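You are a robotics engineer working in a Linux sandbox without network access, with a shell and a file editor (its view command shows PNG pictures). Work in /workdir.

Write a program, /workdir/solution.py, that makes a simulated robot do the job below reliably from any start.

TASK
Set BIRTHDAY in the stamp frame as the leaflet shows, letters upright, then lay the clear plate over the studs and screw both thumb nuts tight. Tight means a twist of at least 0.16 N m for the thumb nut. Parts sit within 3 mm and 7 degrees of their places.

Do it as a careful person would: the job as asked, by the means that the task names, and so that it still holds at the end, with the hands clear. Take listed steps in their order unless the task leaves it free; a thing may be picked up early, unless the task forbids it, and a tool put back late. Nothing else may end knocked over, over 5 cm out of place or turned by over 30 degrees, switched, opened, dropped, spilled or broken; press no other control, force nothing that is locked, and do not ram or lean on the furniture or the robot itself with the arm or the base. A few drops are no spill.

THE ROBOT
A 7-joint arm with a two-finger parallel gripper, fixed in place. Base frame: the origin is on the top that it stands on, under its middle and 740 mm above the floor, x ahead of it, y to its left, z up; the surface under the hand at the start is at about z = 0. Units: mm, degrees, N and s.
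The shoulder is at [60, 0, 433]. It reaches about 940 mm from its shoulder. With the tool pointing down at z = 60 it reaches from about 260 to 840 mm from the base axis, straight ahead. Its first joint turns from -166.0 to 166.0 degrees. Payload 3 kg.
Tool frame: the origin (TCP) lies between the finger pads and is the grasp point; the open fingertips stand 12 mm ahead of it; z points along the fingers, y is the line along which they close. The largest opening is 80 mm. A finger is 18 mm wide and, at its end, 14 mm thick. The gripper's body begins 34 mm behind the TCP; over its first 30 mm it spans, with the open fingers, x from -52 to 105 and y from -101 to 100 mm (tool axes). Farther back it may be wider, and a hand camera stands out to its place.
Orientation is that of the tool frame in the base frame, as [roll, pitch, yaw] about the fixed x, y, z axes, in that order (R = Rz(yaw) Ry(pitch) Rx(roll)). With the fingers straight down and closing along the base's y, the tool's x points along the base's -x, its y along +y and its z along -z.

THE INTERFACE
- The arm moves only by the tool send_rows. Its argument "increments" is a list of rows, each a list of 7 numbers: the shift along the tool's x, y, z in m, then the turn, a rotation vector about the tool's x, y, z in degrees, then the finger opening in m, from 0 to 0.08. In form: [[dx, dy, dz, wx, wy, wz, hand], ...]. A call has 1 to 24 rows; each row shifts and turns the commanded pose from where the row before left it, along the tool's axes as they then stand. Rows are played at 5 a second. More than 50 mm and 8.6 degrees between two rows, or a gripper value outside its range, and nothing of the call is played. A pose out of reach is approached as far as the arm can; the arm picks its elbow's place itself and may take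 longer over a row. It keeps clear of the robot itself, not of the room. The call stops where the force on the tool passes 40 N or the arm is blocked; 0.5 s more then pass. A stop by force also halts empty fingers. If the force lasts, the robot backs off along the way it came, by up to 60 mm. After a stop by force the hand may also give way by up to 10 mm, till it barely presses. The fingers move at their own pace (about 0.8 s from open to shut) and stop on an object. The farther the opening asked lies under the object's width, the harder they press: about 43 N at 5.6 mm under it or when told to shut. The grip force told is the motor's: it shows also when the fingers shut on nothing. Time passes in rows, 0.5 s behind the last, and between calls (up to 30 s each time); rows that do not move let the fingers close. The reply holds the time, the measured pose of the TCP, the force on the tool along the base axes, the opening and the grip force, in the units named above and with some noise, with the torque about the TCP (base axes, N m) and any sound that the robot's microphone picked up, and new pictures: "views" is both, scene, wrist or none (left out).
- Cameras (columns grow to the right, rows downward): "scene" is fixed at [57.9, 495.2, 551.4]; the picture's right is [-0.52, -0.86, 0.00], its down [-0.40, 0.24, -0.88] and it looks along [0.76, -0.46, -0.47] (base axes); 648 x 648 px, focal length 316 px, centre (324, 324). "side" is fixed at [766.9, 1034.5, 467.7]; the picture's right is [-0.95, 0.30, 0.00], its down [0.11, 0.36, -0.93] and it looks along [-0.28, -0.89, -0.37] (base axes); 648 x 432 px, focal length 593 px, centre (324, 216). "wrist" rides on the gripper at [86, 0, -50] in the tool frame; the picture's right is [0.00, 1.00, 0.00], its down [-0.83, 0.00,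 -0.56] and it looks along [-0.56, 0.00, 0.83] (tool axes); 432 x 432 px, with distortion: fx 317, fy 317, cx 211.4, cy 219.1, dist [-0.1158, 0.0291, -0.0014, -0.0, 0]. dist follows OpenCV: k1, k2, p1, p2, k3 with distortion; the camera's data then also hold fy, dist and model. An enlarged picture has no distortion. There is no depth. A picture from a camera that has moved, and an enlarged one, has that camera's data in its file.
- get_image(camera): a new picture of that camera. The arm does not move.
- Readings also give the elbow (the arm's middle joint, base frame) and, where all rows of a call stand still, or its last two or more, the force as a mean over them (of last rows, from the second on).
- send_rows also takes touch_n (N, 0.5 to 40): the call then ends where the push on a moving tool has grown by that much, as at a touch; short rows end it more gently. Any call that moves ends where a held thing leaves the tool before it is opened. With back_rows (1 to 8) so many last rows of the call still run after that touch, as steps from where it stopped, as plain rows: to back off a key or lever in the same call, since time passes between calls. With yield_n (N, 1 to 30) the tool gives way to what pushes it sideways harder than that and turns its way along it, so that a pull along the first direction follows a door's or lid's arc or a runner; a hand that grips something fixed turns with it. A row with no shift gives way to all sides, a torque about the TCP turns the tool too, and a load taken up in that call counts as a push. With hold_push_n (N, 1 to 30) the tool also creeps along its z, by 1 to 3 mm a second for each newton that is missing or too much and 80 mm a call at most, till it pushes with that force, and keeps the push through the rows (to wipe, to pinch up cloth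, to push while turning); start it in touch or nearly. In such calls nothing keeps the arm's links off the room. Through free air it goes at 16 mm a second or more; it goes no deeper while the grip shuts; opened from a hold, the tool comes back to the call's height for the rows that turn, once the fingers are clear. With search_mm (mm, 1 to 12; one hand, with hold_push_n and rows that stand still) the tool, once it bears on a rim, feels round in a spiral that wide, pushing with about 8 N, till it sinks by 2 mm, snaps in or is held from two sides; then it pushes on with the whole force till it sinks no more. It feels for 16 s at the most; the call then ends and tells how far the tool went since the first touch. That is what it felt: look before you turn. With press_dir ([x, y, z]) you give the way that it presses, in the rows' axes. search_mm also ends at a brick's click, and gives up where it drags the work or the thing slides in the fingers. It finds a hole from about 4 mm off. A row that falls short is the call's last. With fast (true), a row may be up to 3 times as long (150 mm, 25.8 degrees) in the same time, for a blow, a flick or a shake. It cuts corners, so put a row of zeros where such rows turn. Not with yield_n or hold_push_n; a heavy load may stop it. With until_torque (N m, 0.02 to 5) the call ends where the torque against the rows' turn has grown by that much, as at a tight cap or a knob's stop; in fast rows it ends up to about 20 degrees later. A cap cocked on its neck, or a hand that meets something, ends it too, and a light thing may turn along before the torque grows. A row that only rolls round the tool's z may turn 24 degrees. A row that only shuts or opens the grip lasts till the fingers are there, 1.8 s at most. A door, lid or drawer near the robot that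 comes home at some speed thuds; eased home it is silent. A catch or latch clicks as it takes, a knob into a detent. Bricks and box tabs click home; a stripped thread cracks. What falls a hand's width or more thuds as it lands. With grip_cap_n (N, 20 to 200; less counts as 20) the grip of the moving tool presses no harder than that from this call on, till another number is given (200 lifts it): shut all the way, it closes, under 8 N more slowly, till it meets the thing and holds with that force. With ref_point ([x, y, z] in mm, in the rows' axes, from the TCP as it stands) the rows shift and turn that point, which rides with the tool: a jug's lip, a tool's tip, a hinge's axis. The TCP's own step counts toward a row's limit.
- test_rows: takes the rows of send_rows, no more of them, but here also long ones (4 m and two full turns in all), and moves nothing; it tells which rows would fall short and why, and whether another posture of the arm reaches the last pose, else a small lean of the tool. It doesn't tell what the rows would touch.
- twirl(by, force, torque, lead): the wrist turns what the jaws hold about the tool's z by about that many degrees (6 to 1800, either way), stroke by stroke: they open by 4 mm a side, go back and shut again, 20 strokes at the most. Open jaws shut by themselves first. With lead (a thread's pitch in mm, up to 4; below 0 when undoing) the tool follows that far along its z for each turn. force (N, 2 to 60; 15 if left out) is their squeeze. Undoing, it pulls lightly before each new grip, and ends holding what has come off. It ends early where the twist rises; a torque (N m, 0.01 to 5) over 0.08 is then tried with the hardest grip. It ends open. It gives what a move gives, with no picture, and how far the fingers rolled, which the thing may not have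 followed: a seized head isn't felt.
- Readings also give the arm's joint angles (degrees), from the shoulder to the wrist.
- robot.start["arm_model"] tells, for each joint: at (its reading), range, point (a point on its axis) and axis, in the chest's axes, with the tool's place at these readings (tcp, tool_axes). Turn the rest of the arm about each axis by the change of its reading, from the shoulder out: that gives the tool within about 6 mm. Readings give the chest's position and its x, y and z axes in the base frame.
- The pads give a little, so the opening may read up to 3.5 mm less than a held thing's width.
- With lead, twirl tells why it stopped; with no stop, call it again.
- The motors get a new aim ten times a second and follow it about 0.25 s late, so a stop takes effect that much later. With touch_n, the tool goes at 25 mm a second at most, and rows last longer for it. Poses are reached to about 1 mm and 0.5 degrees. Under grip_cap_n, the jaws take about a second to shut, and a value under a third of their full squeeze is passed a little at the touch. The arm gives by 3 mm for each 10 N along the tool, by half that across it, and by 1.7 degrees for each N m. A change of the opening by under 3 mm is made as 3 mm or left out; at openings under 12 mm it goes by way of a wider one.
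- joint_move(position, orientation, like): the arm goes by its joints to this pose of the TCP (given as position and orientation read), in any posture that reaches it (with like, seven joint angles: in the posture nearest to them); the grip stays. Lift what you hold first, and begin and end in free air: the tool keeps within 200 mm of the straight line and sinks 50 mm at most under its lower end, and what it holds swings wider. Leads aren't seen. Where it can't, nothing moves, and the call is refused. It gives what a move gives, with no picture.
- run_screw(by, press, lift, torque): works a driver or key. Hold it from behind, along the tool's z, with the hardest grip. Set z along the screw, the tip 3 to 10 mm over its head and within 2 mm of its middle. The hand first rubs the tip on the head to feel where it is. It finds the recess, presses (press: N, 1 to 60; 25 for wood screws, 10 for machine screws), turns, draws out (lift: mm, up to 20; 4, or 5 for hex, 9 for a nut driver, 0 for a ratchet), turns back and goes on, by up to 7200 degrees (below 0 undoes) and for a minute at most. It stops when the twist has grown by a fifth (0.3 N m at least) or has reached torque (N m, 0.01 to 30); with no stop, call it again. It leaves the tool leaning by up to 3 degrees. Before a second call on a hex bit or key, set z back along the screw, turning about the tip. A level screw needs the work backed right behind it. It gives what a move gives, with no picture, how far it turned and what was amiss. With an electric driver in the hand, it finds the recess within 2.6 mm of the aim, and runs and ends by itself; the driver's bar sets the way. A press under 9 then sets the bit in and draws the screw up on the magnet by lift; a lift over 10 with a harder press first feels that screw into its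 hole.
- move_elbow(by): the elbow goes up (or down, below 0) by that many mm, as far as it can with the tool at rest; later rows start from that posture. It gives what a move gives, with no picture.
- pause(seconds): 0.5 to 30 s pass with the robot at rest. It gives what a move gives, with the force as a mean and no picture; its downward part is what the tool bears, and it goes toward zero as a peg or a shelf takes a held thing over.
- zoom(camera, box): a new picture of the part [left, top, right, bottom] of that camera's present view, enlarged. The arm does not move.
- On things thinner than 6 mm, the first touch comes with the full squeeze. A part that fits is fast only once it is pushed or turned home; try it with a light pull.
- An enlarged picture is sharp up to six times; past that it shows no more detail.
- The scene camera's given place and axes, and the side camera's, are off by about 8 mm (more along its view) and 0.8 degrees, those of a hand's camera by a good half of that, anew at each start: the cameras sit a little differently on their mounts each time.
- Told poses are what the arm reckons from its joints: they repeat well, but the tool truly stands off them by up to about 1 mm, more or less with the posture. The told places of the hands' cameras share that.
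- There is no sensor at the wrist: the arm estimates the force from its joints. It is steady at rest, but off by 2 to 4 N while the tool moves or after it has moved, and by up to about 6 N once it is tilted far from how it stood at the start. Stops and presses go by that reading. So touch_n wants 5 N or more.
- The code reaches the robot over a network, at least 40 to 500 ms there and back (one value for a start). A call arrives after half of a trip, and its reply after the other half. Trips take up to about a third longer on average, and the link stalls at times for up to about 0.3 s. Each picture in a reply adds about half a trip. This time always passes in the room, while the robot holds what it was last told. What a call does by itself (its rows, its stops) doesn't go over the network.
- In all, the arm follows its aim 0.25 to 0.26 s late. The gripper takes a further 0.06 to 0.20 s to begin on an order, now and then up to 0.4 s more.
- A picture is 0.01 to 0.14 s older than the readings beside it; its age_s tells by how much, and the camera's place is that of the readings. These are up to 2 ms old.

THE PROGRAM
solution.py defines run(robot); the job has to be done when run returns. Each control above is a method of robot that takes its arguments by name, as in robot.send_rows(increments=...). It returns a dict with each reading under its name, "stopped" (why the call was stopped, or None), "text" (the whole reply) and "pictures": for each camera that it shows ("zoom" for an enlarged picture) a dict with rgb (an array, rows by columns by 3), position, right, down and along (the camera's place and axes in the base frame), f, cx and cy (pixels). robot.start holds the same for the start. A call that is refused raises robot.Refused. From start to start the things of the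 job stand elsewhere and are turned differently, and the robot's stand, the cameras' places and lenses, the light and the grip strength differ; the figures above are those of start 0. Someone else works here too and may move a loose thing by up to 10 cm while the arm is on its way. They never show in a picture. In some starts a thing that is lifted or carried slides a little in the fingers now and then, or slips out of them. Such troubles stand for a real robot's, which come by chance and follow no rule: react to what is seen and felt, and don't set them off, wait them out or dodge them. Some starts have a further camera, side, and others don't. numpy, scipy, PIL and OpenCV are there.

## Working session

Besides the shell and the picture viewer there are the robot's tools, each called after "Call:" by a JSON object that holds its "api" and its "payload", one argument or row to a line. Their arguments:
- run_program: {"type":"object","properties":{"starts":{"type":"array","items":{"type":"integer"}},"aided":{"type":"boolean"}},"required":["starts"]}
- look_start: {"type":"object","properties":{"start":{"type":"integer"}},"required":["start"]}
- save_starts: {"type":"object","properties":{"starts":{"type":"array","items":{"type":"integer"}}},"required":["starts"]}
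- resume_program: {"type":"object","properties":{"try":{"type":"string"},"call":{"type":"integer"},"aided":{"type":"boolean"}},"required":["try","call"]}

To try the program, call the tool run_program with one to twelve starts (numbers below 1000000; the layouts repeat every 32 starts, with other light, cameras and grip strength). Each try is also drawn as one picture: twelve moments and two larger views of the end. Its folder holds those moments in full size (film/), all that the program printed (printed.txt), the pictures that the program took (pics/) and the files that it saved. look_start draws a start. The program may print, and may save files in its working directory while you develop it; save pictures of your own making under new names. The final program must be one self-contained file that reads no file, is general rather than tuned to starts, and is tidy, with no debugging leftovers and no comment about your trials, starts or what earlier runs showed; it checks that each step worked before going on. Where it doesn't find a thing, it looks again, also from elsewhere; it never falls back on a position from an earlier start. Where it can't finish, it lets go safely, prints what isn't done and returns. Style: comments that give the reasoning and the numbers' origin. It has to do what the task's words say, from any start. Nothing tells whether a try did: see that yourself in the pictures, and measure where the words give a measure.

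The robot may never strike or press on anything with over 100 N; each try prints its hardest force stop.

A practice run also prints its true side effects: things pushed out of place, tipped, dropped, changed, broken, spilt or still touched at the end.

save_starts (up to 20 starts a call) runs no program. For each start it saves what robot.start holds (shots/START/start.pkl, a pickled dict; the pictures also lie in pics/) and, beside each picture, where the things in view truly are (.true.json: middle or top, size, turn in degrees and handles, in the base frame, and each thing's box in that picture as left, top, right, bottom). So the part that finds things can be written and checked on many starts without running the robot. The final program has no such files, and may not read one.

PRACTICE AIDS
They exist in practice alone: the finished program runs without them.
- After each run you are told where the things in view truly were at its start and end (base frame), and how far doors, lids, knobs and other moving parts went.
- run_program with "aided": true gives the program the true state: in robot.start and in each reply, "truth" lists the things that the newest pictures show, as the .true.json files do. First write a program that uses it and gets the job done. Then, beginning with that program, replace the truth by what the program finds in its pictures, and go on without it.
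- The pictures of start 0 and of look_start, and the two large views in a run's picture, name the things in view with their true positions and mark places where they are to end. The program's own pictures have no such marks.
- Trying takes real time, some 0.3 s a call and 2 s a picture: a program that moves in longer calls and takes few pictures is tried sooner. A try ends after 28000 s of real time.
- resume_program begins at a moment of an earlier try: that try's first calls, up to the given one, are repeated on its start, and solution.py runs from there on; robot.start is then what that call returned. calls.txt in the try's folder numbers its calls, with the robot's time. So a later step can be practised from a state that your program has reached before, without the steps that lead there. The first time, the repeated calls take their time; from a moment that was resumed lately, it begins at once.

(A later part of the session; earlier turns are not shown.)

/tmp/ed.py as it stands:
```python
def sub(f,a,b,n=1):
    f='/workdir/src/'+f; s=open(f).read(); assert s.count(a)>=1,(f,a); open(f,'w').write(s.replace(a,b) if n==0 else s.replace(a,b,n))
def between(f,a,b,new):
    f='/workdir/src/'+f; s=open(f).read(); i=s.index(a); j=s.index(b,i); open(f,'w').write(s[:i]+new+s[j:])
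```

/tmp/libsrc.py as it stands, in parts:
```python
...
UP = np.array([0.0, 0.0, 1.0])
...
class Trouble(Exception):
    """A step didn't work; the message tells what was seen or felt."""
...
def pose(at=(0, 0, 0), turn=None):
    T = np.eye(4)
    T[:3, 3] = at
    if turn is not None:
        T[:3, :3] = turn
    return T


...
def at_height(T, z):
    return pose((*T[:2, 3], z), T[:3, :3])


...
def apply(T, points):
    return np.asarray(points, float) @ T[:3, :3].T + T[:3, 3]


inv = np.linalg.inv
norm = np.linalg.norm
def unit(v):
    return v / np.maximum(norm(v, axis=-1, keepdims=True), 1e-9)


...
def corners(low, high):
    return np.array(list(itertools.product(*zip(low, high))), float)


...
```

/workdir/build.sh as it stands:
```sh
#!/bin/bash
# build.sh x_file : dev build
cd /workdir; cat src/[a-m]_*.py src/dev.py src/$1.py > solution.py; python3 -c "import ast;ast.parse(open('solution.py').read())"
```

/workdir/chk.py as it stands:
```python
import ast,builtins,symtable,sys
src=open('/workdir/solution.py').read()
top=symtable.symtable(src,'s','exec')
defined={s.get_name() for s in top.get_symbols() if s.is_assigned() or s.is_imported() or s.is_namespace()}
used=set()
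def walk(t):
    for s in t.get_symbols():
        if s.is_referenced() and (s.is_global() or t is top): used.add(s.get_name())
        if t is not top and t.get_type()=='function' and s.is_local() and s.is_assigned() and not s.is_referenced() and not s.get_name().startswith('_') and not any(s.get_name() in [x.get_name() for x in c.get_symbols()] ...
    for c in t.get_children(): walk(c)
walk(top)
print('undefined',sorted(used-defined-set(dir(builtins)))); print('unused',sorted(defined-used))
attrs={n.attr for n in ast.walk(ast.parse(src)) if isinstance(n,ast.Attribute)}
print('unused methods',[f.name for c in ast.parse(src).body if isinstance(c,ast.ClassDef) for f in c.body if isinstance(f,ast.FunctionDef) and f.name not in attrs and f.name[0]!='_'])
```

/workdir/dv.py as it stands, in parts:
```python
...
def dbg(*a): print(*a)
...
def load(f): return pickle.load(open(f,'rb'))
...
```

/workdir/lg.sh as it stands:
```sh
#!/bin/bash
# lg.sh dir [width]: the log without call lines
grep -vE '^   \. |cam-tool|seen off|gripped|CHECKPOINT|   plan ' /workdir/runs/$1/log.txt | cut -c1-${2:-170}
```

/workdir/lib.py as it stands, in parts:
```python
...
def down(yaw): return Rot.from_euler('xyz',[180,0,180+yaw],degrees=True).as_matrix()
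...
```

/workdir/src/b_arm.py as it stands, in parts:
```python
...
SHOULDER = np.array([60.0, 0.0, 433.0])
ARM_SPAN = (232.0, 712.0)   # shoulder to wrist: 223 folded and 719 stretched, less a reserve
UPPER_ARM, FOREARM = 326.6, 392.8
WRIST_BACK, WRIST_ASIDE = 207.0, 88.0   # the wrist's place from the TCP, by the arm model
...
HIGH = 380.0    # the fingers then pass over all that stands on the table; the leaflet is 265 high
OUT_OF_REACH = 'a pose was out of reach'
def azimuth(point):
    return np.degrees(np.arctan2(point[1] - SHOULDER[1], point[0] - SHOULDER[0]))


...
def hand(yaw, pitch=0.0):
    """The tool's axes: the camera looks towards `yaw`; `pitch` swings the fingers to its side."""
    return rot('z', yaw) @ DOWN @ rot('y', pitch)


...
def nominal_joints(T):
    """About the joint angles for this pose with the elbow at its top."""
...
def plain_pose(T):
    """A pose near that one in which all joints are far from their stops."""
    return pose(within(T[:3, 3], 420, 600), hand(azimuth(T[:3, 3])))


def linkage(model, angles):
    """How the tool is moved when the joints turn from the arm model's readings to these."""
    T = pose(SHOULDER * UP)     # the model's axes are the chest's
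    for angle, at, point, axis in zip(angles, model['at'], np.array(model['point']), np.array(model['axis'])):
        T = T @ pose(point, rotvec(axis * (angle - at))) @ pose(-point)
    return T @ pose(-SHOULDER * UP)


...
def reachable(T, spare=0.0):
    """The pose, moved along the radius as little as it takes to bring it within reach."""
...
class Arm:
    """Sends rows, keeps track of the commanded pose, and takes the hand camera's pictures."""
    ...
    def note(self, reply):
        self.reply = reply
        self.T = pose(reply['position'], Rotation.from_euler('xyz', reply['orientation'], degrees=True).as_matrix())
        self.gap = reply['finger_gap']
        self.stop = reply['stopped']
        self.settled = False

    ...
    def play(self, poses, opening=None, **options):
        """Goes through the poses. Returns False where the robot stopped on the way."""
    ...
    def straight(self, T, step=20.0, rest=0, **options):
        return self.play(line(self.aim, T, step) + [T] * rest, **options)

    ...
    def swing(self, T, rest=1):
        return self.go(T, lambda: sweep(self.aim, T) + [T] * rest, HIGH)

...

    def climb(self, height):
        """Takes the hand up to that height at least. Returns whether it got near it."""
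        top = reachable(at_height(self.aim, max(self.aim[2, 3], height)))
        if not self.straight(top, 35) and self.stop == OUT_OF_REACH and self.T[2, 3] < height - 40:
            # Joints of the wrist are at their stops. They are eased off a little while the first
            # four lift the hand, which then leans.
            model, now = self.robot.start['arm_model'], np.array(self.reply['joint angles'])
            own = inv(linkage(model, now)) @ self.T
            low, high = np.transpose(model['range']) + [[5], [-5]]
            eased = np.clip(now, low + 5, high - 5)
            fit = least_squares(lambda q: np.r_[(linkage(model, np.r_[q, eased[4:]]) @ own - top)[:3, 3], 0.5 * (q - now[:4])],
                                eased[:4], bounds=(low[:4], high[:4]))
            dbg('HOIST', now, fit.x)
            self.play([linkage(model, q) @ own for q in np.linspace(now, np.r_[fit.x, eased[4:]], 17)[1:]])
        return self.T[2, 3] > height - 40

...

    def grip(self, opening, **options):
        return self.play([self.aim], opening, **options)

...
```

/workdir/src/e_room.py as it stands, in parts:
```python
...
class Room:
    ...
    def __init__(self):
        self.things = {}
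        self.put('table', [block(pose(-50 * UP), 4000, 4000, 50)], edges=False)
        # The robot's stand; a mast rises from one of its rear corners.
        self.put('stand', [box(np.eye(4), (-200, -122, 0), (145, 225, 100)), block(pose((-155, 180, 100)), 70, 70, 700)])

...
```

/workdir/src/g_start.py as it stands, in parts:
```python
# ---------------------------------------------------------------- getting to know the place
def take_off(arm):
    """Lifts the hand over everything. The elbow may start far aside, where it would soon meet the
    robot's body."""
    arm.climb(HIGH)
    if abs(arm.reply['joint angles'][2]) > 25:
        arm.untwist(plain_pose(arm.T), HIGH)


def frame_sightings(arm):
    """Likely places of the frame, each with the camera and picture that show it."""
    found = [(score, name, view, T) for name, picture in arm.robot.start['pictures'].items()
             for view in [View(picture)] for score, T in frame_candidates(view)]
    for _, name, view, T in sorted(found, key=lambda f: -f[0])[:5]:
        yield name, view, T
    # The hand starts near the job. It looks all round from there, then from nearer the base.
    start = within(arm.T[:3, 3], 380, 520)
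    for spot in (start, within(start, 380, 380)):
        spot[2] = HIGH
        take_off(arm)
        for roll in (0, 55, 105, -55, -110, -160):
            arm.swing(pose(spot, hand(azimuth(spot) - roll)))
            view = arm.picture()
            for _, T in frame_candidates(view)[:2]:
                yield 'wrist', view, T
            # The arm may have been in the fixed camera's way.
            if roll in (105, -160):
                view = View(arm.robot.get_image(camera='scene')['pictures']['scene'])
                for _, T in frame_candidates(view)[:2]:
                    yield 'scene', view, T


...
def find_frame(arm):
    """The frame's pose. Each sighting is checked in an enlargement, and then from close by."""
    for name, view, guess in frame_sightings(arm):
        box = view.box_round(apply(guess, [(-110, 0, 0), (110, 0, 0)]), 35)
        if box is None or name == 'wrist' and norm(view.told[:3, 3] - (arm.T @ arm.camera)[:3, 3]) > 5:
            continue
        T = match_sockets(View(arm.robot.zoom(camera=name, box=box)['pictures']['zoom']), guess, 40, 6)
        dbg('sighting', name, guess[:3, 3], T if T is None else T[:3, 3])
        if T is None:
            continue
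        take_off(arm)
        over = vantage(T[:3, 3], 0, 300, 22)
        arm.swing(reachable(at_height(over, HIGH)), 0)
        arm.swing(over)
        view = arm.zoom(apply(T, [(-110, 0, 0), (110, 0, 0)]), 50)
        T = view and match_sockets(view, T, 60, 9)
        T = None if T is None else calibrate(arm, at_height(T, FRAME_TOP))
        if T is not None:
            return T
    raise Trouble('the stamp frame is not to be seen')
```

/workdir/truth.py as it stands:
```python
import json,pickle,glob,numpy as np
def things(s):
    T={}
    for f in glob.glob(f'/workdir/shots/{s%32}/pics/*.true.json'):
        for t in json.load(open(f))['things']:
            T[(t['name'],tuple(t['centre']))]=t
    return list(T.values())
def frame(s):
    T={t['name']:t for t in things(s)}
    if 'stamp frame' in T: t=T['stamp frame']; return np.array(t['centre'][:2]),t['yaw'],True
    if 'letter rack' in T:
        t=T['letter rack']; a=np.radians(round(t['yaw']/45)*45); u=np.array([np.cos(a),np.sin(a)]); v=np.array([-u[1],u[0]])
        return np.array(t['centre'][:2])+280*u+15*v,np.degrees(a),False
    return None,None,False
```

```bash
cd /workdir && export PYTHONPATH=/workdir:/tmp:$PYTHONPATH && cp -r src src_bak_053 && cat > /tmp/e.py <<'E'
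from ed import *
sub('b_arm.py',"""UPPER_ARM, FOREARM""","""MAST = np.array([-155.0, 180.0])    # it rises from a rear corner of the robot's stand, to 980 mm
UPPER_ARM, FOREARM""")
sub('e_room.py',"""        # The robot's stand; a mast rises from one of its rear corners.
""","""        # The robot's stand and its mast.
""")
sub('e_room.py',"pose((-155, 180, 100))","pose((*MAST, 100))")
between('b_arm.py',"    def climb(self, height):","    def grip(self","""    def tool_at(self, angles):
        \"\"\"The tool's pose at these joint angles.\"\"\"
        model = self.robot.start['arm_model']
        return linkage(model, angles) @ inv(linkage(model, self.reply['joint angles'])) @ self.T

    def bend(self, angles):
        \"\"\"Goes by rows along the way that the tool takes when the joints turn evenly to these angles.\"\"\"
        return self.play([self.tool_at(q) for q in np.linspace(self.reply['joint angles'], angles, 17)[1:]])

    def joint_move(self, T, like):
        \"\"\"Returns False where the robot finds no way.\"\"\"
        orientation = Rotation.from_matrix(T[:3, :3]).as_euler('xyz', degrees=True)
        try:
            self.note(self.robot.joint_move(position=T[:3, 3].tolist(), orientation=orientation.tolist(),
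                                            like=[float(q) for q in like]))
        except self.robot.Refused:
            dbg('REFUSED', T[:3, 3])
            return False
        self.aim = self.T
        return True

    def climb(self, height):
        \"\"\"Takes the hand up to that height at least. Returns whether it got near it.\"\"\"
        top = reachable(at_height(self.aim, max(self.aim[2, 3], height)))
        if not self.straight(top, 35) and self.stop == OUT_OF_REACH and self.T[2, 3] < height - 40:
            # Joints of the wrist are at their stops. They are eased off a little while the first
            # four lift the hand, which then leans.
            now = np.array(self.reply['joint angles'])
            low, high = np.transpose(self.robot.start['arm_model']['range']) + [[5], [-5]]
            eased = np.clip(now, low + 5, high - 5)
            fit = least_squares(lambda q: np.r_[(self.tool_at(np.r_[q, eased[4:]]) - top)[:3, 3], 0.5 * (q - now[:4])],
                                eased[:4], bounds=(low[:4], high[:4]))
            dbg('HOIST', now, fit.x)
            self.bend(np.r_[fit.x, eased[4:]])
        return self.T[2, 3] > height - 40

    def untwist(self, T, height):
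        \"\"\"Changes to the plain posture `height` mm up, over the pose T if it can. On that way the hand
        may swing 200 mm aside and 50 mm down.\"\"\"
        for P in (T, plain_pose(self.T), plain_pose(T)) if self.climb(height) else ():
            P = reachable(at_height(P, max(P[2, 3], height)))
            if self.joint_move(P, nominal_joints(P)):
                return

""")
between('g_start.py',"def take_off(arm):","def frame_sightings","""# Postures that lead the forearm up the far side of the mast, over its top and down on the near
# side. They keep the links 50 mm off it, and high up within 540 mm of the first joint's axis.
OVER_THE_MAST = [(23, -84, 62, 124, -7, 99, 102), (43, -69, 29, 89, 36, 48, 102), (56, -55, 18, 80, 23, 51, 71),
                 (60, -33, 7, 83, 12, 59, 36), (60, -5, 0, 110, 0, 70, 0)]


def behind_mast(arm):
    \"\"\"Whether the arm is hooked round the mast. The forearm ends 90 mm aside, on the sixth joint's axis.\"\"\"
    model = arm.robot.start['arm_model']
    end = SHOULDER * UP + model['point'][5] + 90 * np.array(model['axis'][5])
    elbow = np.array(arm.reply['elbow'][:2])
    forearm = apply(linkage(model, arm.reply['joint angles'][:5]), end)[:2] - elbow
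    return forearm[1] > 0 and np.linalg.det([forearm, MAST - elbow]) < 0


def take_off(arm):
    \"\"\"Lifts the hand over everything. The elbow may start far aside, where it would soon meet the
    robot's body.\"\"\"
    for angles in OVER_THE_MAST if behind_mast(arm) else ():
        if not arm.joint_move(arm.tool_at(angles), angles) and not arm.bend(angles) and arm.stop != OUT_OF_REACH:
            raise Trouble('the arm cannot get round its mast (%s)' % arm.stop)
    arm.climb(HIGH)
    if abs(arm.reply['joint angles'][2]) > 25:
        arm.untwist(plain_pose(arm.T), HIGH)


""")
sub('g_start.py',"""        arm.swing(over)
        view =""","""        if not arm.swing(over) and norm((arm.T - over)[:3, 3]) > 150:
            continue
        view =""")
sub('g_start.py',"""            arm.swing(pose(spot, hand(azimuth(spot) - roll)))
""","""            if not arm.swing(pose(spot, hand(azimuth(spot) - roll))) and norm(arm.T[:3, 3] - spot) > 150:
                break
""")
E
python /tmp/e.py && python chk.py; cat > /tmp/bm.py <<'E'
from dv import *
class R: pass
for d in sorted(glob.glob('shots/*/start.pkl'),key=lambda d:int(d.split('/')[1])):
    r=R(); r.start=load(d); a=Arm(r); model=r.start['arm_model']
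    end = SHOULDER * UP + model['point'][5] + 90 * np.array(model['axis'][5]); e=np.array(a.reply['elbow'][:2]); f=end[:2]-e
    print(d.split('/')[1],int(behind_mast(a)),int(np.linalg.det([unit(f),MAST-e])),int(np.degrees(np.arctan2(f[1],f[0]))),end=' | ')
E
python /tmp/bm.py
```

```text
unused local misses tried
unused local sweep done
unused local play limits
unused local misses mount
unused local nut_edges aside
unused local genexpr x
unused local wooden rim
unused local best_slide row
unused local free_spots yaw
unused local ways axis
unused local ways yaw
unused local slide overlap
unused local slide x
unused local hand_poses axes
unused local _short keys
undefined []
unused ['PLATE_HOLE', 'SOCKET_SIZE', 'auto_restore', 'run']
unused methods []
0 0 244 1 | 1 0 264 19 | 2 0 302 55 | 3 0 259 85 | 4 0 270 78 | 5 0 255 87 | 6 0 317 55 | 7 0 308 44 | 8 0 265 27 | 9 0 66 112 | 10 0 272 74 | 11 0 281 44 | 12 0 -216 -95 | 13 0 274 26 | 14 0 297 63 | 15 0 68 106 | 16 0 271 29 | 17 0 265 24 | 18 0 276 33 | 19 0 159 -12 | 20 0 62 124 | 21 0 236 3 | 22 0 283 36 | 23 0 305 66 | 24 0 183 -2 | 25 0 232 91 | 26 0 270 59 | 27 0 244 93 | 28 0 278 71 | 29 0 252 79 | 30 0 314 45 | 31 0 206 100 | 73 1 -29 97 | 992 0 268 74 | 1001 0 284 46 | 1004 0 -38 -52 | 1007 0 196 92 | 1012 0 263 68 | 1013 0 284 39 | 1024 0 282 38 | 1033 0 113 112 | 1036 0 -46 -49 | 1039 0 279 68 | 1044 0 54 119 | 1045 0 277 68 | 1065 0 288 72 | 1068 0 -126 -71 | 1071 0 281 69 | 1076 0 307 42 | 1097 0 287 70 | 1103 0 250 66 | 1108 0 86 122 | 1129 0 285 69 | 
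```

Call:
{"api": "save_starts", "payload": {
  "starts": [2025,2057,2089,2121,2153,2185,2217,2249,2281,2313,2345,2377,2409,2441,2473,2505,2537,2569,2601,2633]
}}

```text
shots/2025: start.pkl, pics/000_scene.true.json, pics/000_wrist.true.json, pics/000_side.true.json
shots/2057: start.pkl, pics/000_scene.true.json, pics/000_wrist.true.json, pics/000_side.true.json
shots/2089: start.pkl, pics/000_scene.true.json, pics/000_wrist.true.json, pics/000_side.true.json
shots/2121: start.pkl, pics/000_scene.true.json, pics/000_wrist.true.json, pics/000_side.true.json
shots/2153: start.pkl, pics/000_scene.true.json, pics/000_wrist.true.json, pics/000_side.true.json
shots/2185: start.pkl, pics/000_scene.true.json, pics/000_wrist.true.json, pics/000_side.true.json
shots/2217: start.pkl, pics/000_scene.true.json, pics/000_wrist.true.json, pics/000_side.true.json
shots/2249: start.pkl, pics/000_scene.true.json, pics/000_wrist.true.json, pics/000_side.true.json
shots/2281: start.pkl, pics/000_scene.true.json, pics/000_wrist.true.json, pics/000_side.true.json
shots/2313: start.pkl, pics/000_scene.true.json, pics/000_wrist.true.json, pics/000_side.true.json
shots/2345: start.pkl, pics/000_scene.true.json, pics/000_wrist.true.json, pics/000_side.true.json
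shots/2377: start.pkl, pics/000_scene.true.json, pics/000_wrist.true.json, pics/000_side.true.json
shots/2409: start.pkl, pics/000_scene.true.json, pics/000_wrist.true.json, pics/000_side.true.json
shots/2441: start.pkl, pics/000_scene.true.json, pics/000_wrist.true.json, pics/000_side.true.json
shots/2473: start.pkl, pics/000_scene.true.json, pics/000_wrist.true.json, pics/000_side.true.json
shots/2505: start.pkl, pics/000_scene.true.json, pics/000_wrist.true.json, pics/000_side.true.json
shots/2537: start.pkl, pics/000_scene.true.json, pics/000_wrist.true.json, pics/000_side.true.json
shots/2569: start.pkl, pics/000_scene.true.json, pics/000_wrist.true.json, pics/000_side.true.json
shots/2601: start.pkl, pics/000_scene.true.json, pics/000_wrist.true.json, pics/000_side.true.json
shots/2633: start.pkl, pics/000_scene.true.json, pics/000_wrist.true.json, pics/000_side.true.json
```

Call:
{"api": "save_starts", "payload": {
  "starts": [2031,2063,2095,2127,2159,2191,2223,2255,2287,2319,2036,2068,2100,2132,2164,2196,2228,2260,2292,2324]
}}

```text
shots/2031: start.pkl, pics/000_scene.true.json, pics/000_wrist.true.json, pics/000_side.true.json
shots/2063: start.pkl, pics/000_scene.true.json, pics/000_wrist.true.json, pics/000_side.true.json
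shots/2095: start.pkl, pics/000_scene.true.json, pics/000_wrist.true.json, pics/000_side.true.json
shots/2127: start.pkl, pics/000_scene.true.json, pics/000_wrist.true.json, pics/000_side.true.json
shots/2159: start.pkl, pics/000_scene.true.json, pics/000_wrist.true.json, pics/000_side.true.json
shots/2191: start.pkl, pics/000_scene.true.json, pics/000_wrist.true.json, pics/000_side.true.json
shots/2223: start.pkl, pics/000_scene.true.json, pics/000_wrist.true.json, pics/000_side.true.json
shots/2255: start.pkl, pics/000_scene.true.json, pics/000_wrist.true.json, pics/000_side.true.json
shots/2287: start.pkl, pics/000_scene.true.json, pics/000_wrist.true.json, pics/000_side.true.json
shots/2319: start.pkl, pics/000_scene.true.json, pics/000_wrist.true.json, pics/000_side.true.json
shots/2036: start.pkl, pics/000_scene.true.json, pics/000_wrist.true.json, pics/000_side.true.json
shots/2068: start.pkl, pics/000_scene.true.json, pics/000_wrist.true.json, pics/000_side.true.json
shots/2100: start.pkl, pics/000_scene.true.json, pics/000_wrist.true.json, pics/000_side.true.json
shots/2132: start.pkl, pics/000_scene.true.json, pics/000_wrist.true.json, pics/000_side.true.json
shots/2164: start.pkl, pics/000_scene.true.json, pics/000_wrist.true.json, pics/000_side.true.json
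shots/2196: start.pkl, pics/000_scene.true.json, pics/000_wrist.true.json, pics/000_side.true.json
shots/2228: start.pkl, pics/000_scene.true.json, pics/000_wrist.true.json, pics/000_side.true.json
shots/2260: start.pkl, pics/000_scene.true.json, pics/000_wrist.true.json, pics/000_side.true.json
shots/2292: start.pkl, pics/000_scene.true.json, pics/000_wrist.true.json, pics/000_side.true.json
shots/2324: start.pkl, pics/000_scene.true.json, pics/000_wrist.true.json, pics/000_side.true.json
```

```bash
cd /workdir && export PYTHONPATH=/workdir:/tmp:$PYTHONPATH && cat > /tmp/bm.py <<'E'
from dv import *
class R: pass
for d in sorted(glob.glob('shots/2???/start.pkl'),key=lambda d:int(d.split('/')[1])):
    r=R(); r.start=load(d); a=Arm(r); model=r.start['arm_model']
    end = SHOULDER * UP + model['point'][5] + 90 * np.array(model['axis'][5]); e=np.array(a.reply['elbow'][:2]); f=end[:2]-e
    if abs(a.reply['joint angles'][2])>12 or behind_mast(a): print(d.split('/')[1],int(behind_mast(a)),int(np.linalg.det([unit(f),MAST-e])),np.round(a.T[:3,3]),np.round(a.reply['joint angles']))
E
python /tmp/bm.py
```

```text
2057 0 124 [ -3. 440. 298.] [ 60.  -6.  38. 147.   6.  39.  94.]
2121 0 117 [-63. 528. 254.] [127.  16. -24. 129.  10.  37.  96.]
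2153 0 103 [-16. 426. 302.] [ 57. -10.  44. 149.  11.  39.  92.]
2249 0 73 [-25. 407. 308.] [ 50. -18.  54. 151.  22.  42.  86.]
2260 0 126 [  2. 429. 282.] [ 63.  -6.  35. 150.   6.  35.  94.]
2292 0 135 [-13. 458. 292.] [ 82.  -2.  17. 143.   1.  38.  98.]
2345 0 55 [-134.  429.  348.] [ 88.  -7.  27. 140.   5.  47. 111.]
2409 0 106 [-106.  528.  307.] [127.  11. -20. 125.   5.  45. 104.]
```

```bash
cd /workdir && ./build.sh x_s3
```

```text
(no output)
```

Call:
{"api": "run_program", "payload": {
  "starts": [73,2121,2249,2345,2409],
  "aided": true
}}

```text
start 73: the program ran to its end; ended at 81 s after 51 calls; force stops 0; side effects: none; picture: runs/056_start73/film.png
truly, at the start (base frame, mm): teal letter peg middle [135.0, 438.0, 17.0], turned -59.0 degrees; red letter peg middle [58.0, 619.0, 17.0], turned 126.0 degrees; pink letter peg middle [364.0, 728.0, 17.0], turned 103.0 degrees; green letter peg middle [257.0, 425.0, 17.0], turned 127.0 degrees; purple letter peg middle [222.0, 779.0, 17.0], turned -67.0 degrees; yellow letter peg middle [-18.0, 734.0, 17.0], turned 31.0 degrees; orange letter peg middle [264.0, 566.0, 17.0], turned 145.0 degrees; blue letter peg middle [31.0, 734.0, 17.0], turned 162.0 degrees; clear clamp plate middle [330.0, 558.0, 21.0], turned -90.0 degrees; thumb nut middle [51.0, 493.0, 7.0], turned 146.0 degrees; thumb nut middle [278.0, 255.0, 7.0], turned -74.0 degrees; stamp frame middle [205.0, 373.0, 34.0], turned -90.0 degrees
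truly, at the end (base frame, mm): teal letter peg middle [135.0, 438.0, 17.0], turned -59.0 degrees; red letter peg middle [58.0, 619.0, 17.0], turned 126.0 degrees; pink letter peg middle [364.0, 728.0, 17.0], turned 103.0 degrees; green letter peg middle [257.0, 425.0, 17.0], turned 127.0 degrees; purple letter peg middle [222.0, 779.0, 17.0], turned -67.0 degrees; yellow letter peg middle [-18.0, 734.0, 17.0], turned 31.0 degrees; orange letter peg middle [264.0, 566.0, 17.0], turned 145.0 degrees; blue letter peg middle [31.0, 734.0, 17.0], turned 162.0 degrees; clear clamp plate middle [330.0, 558.0, 21.0], turned -90.0 degrees; thumb nut middle [51.0, 493.0, 7.0], turned 146.0 degrees; thumb nut middle [278.0, 255.0, 7.0], turned -74.0 degrees; stamp frame middle [205.0, 373.0, 34.0], turned -90.0 degrees; green brush head middle [335.0, 67.0, 34.0], turned 90.0 degrees; birthday stamp leaflet middle [527.0, 485.0, 133.0], turned -90.0 degrees; clamp board middle [330.0, 503.0, 9.0], turned -90.0 degrees; red brush head middle [335.0, 20.0, 34.0], turned 90.0 degrees
6 views; frame [205.1 373.2  28.5] -89.9 q [50.1, -13.9, 0.0, 149.7, 0.1, 59.3, -0.1]

start 2121: the program ran to its end; ended at 83 s after 45 calls; force stops 0; side effects: none; picture: runs/056_start2121/film.png
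truly, at the start (base frame, mm): teal letter peg middle [135.0, 438.0, 17.0], turned -59.0 degrees; red letter peg middle [58.0, 619.0, 17.0], turned 126.0 degrees; pink letter peg middle [364.0, 728.0, 17.0], turned 103.0 degrees; green letter peg middle [257.0, 425.0, 17.0], turned 127.0 degrees; purple letter peg middle [222.0, 779.0, 17.0], turned -67.0 degrees; yellow letter peg middle [-18.0, 734.0, 17.0], turned 31.0 degrees; orange letter peg middle [264.0, 566.0, 17.0], turned 145.0 degrees; blue letter peg middle [31.0, 734.0, 17.0], turned 162.0 degrees; clear clamp plate middle [330.0, 558.0, 21.0], turned -90.0 degrees; thumb nut middle [51.0, 493.0, 7.0], turned 146.0 degrees; thumb nut middle [278.0, 255.0, 7.0], turned -74.0 degrees; brown letter peg middle [157.0, 693.0, 23.0], turned -90.0 degrees; letter rack middle [190.0, 653.0, 9.0], turned -90.0 degrees; grey letter peg middle [223.0, 653.0, 23.0], turned -90.0 degrees; stamp frame middle [205.0, 373.0, 34.0], turned -90.0 degrees
truly, at the end (base frame, mm): teal letter peg middle [135.0, 438.0, 17.0], turned -59.0 degrees; red letter peg middle [58.0, 619.0, 17.0], turned 126.0 degrees; pink letter peg middle [364.0, 728.0, 17.0], turned 103.0 degrees; green letter peg middle [257.0, 425.0, 17.0], turned 127.0 degrees; purple letter peg middle [222.0, 779.0, 17.0], turned -67.0 degrees; yellow letter peg middle [-18.0, 734.0, 17.0], turned 31.0 degrees; orange letter peg middle [264.0, 566.0, 17.0], turned 145.0 degrees; blue letter peg middle [31.0, 734.0, 17.0], turned 162.0 degrees; clear clamp plate middle [330.0, 558.0, 21.0], turned -90.0 degrees; thumb nut middle [51.0, 493.0, 7.0], turned 146.0 degrees; thumb nut middle [278.0, 255.0, 7.0], turned -74.0 degrees; stamp frame middle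 [205.0, 373.0, 34.0], turned -90.0 degrees; green brush head middle [335.0, 67.0, 34.0], turned 90.0 degrees; birthday stamp leaflet middle [527.0, 485.0, 133.0], turned -90.0 degrees; clamp board middle [330.0, 503.0, 9.0], turned -90.0 degrees; red brush head middle [335.0, 20.0, 34.0], turned 90.0 degrees
6 views; frame [204.7 372.4  28.5] -89.9 q [37.2, -14.4, 13.0, 149.9, 3.5, 59.3, -3.0]

start 2249: the program ran to its end; ended at 75 s after 47 calls; force stops 0; side effects: none; picture: runs/056_start2249/film.png
truly, at the start (base frame, mm): teal letter peg middle [135.0, 438.0, 17.0], turned -59.0 degrees; red letter peg middle [58.0, 619.0, 17.0], turned 126.0 degrees; pink letter peg middle [364.0, 728.0, 17.0], turned 103.0 degrees; green letter peg middle [257.0, 425.0, 17.0], turned 127.0 degrees; purple letter peg middle [222.0, 779.0, 17.0], turned -67.0 degrees; yellow letter peg middle [-18.0, 734.0, 17.0], turned 31.0 degrees; orange letter peg middle [264.0, 566.0, 17.0], turned 145.0 degrees; blue letter peg middle [31.0, 734.0, 17.0], turned 162.0 degrees; clear clamp plate middle [330.0, 558.0, 21.0], turned -90.0 degrees; thumb nut middle [51.0, 493.0, 7.0], turned 146.0 degrees; thumb nut middle [278.0, 255.0, 7.0], turned -74.0 degrees; stamp frame middle [205.0, 373.0, 34.0], turned -90.0 degrees; brown letter peg middle [157.0, 693.0, 23.0], turned -90.0 degrees; letter rack middle [190.0, 653.0, 9.0], turned -90.0 degrees; grey letter peg middle [223.0, 653.0, 23.0], turned -90.0 degrees
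truly, at the end (base frame, mm): teal letter peg middle [135.0, 438.0, 17.0], turned -59.0 degrees; red letter peg middle [58.0, 619.0, 17.0], turned 126.0 degrees; pink letter peg middle [364.0, 728.0, 17.0], turned 103.0 degrees; green letter peg middle [257.0, 425.0, 17.0], turned 127.0 degrees; purple letter peg middle [222.0, 779.0, 17.0], turned -67.0 degrees; yellow letter peg middle [-18.0, 734.0, 17.0], turned 31.0 degrees; orange letter peg middle [264.0, 566.0, 17.0], turned 145.0 degrees; blue letter peg middle [31.0, 734.0, 17.0], turned 162.0 degrees; clear clamp plate middle [330.0, 558.0, 21.0], turned -90.0 degrees; thumb nut middle [51.0, 493.0, 7.0], turned 146.0 degrees; thumb nut middle [278.0, 255.0, 7.0], turned -74.0 degrees; stamp frame middle [205.0, 373.0, 34.0], turned -90.0 degrees; green brush head middle [335.0, 67.0, 34.0], turned 90.0 degrees; birthday stamp leaflet middle [527.0, 485.0, 133.0], turned -90.0 degrees; clamp board middle [330.0, 503.0, 9.0], turned -90.0 degrees; red brush head middle [335.0, 20.0, 34.0], turned 90.0 degrees
6 views; frame [204.8 372.6  28.5] -89.8 q [20.5, -16.0, 29.9, 149.8, 8.6, 59.5, -6.9]

start 2345: the program ran to its end; ended at 65 s after 44 calls; force stops 0; side effects: none; picture: runs/056_start2345/film.png
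truly, at the start (base frame, mm): teal letter peg middle [135.0, 438.0, 17.0], turned -59.0 degrees; red letter peg middle [58.0, 619.0, 17.0], turned 126.0 degrees; pink letter peg middle [364.0, 728.0, 17.0], turned 103.0 degrees; green letter peg middle [257.0, 425.0, 17.0], turned 127.0 degrees; purple letter peg middle [223.0, 779.0, 17.0], turned -67.0 degrees; yellow letter peg middle [-18.0, 734.0, 17.0], turned 31.0 degrees; orange letter peg middle [264.0, 566.0, 17.0], turned 145.0 degrees; blue letter peg middle [31.0, 734.0, 17.0], turned 162.0 degrees; clear clamp plate middle [330.0, 558.0, 21.0], turned -90.0 degrees; thumb nut middle [51.0, 493.0, 7.0], turned 146.0 degrees; thumb nut middle [278.0, 255.0, 7.0], turned -74.0 degrees
truly, at the end (base frame, mm): teal letter peg middle [135.0, 438.0, 17.0], turned -59.0 degrees; red letter peg middle [58.0, 619.0, 17.0], turned 126.0 degrees; pink letter peg middle [364.0, 728.0, 17.0], turned 103.0 degrees; green letter peg middle [257.0, 425.0, 17.0], turned 127.0 degrees; purple letter peg middle [223.0, 779.0, 17.0], turned -67.0 degrees; yellow letter peg middle [-18.0, 734.0, 17.0], turned 31.0 degrees; orange letter peg middle [264.0, 566.0, 17.0], turned 145.0 degrees; blue letter peg middle [31.0, 734.0, 17.0], turned 162.0 degrees; clear clamp plate middle [330.0, 558.0, 21.0], turned -90.0 degrees; thumb nut middle [51.0, 493.0, 7.0], turned 146.0 degrees; thumb nut middle [278.0, 255.0, 7.0], turned -74.0 degrees; stamp frame middle [205.0, 373.0, 34.0], turned -90.0 degrees; green brush head middle [335.0, 67.0, 34.0], turned 90.0 degrees; birthday stamp leaflet middle [527.0, 485.0, 133.0], turned -90.0 degrees; clamp board middle [330.0, 503.0, 9.0], turned -90.0 degrees; red brush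 head middle [335.0, 20.0, 34.0], turned 90.0 degrees
6 views; frame [205.2 372.6  28.5] -89.9 q [41.4, -14.2, 8.8, 149.9, 2.2, 59.1, -2.0]

start 2409: the program ran to its end; ended at 92 s after 46 calls; force stops 0; side effects: none; picture: runs/056_start2409/film.png
truly, at the start (base frame, mm): teal letter peg middle [135.0, 438.0, 17.0], turned -59.0 degrees; red letter peg middle [58.0, 619.0, 17.0], turned 126.0 degrees; pink letter peg middle [364.0, 728.0, 17.0], turned 103.0 degrees; green letter peg middle [257.0, 425.0, 17.0], turned 127.0 degrees; purple letter peg middle [222.0, 779.0, 17.0], turned -67.0 degrees; yellow letter peg middle [-18.0, 734.0, 17.0], turned 31.0 degrees; orange letter peg middle [264.0, 566.0, 17.0], turned 145.0 degrees; blue letter peg middle [31.0, 734.0, 17.0], turned 162.0 degrees; clear clamp plate middle [330.0, 558.0, 21.0], turned -90.0 degrees; thumb nut middle [51.0, 493.0, 7.0], turned 146.0 degrees; thumb nut middle [278.0, 255.0, 7.0], turned -74.0 degrees; brown letter peg middle [157.0, 693.0, 23.0], turned -90.0 degrees; letter rack middle [190.0, 653.0, 9.0], turned -90.0 degrees
truly, at the end (base frame, mm): teal letter peg middle [135.0, 438.0, 17.0], turned -59.0 degrees; red letter peg middle [58.0, 619.0, 17.0], turned 126.0 degrees; pink letter peg middle [364.0, 728.0, 17.0], turned 103.0 degrees; green letter peg middle [257.0, 425.0, 17.0], turned 127.0 degrees; purple letter peg middle [222.0, 779.0, 17.0], turned -67.0 degrees; yellow letter peg middle [-18.0, 734.0, 17.0], turned 31.0 degrees; orange letter peg middle [264.0, 566.0, 17.0], turned 145.0 degrees; blue letter peg middle [31.0, 734.0, 17.0], turned 162.0 degrees; clear clamp plate middle [330.0, 558.0, 21.0], turned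 -90.0 degrees; thumb nut middle [51.0, 493.0, 7.0], turned 146.0 degrees; thumb nut middle [278.0, 255.0, 7.0], turned -74.0 degrees; stamp frame middle [205.0, 373.0, 34.0], turned -90.0 degrees; green brush head middle [335.0, 67.0, 34.0], turned 90.0 degrees; birthday stamp leaflet middle [527.0, 485.0, 133.0], turned -90.0 degrees; clamp board middle [330.0, 503.0, 9.0], turned -90.0 degrees; red brush head middle [335.0, 20.0, 34.0], turned 90.0 degrees
6 views; frame [204.8 372.1  28.5] -90.1 q [39.3, -14.5, 10.9, 150.0, 2.9, 59.1, -2.3]
```

```bash
cd /workdir; for d in runs/054_*; do echo $d; ./lg.sh $(basename $d) 170 | head -14; grep -c "out of reach" $d/log.txt; done
```

```text
runs/054_*grep: /workdir/runs/054_*/log.txt: No such file or directory
grep: runs/054_*/log.txt: No such file or directory
```

```bash
cd /workdir && ./build.sh x_all
```

```text
(no output)
```

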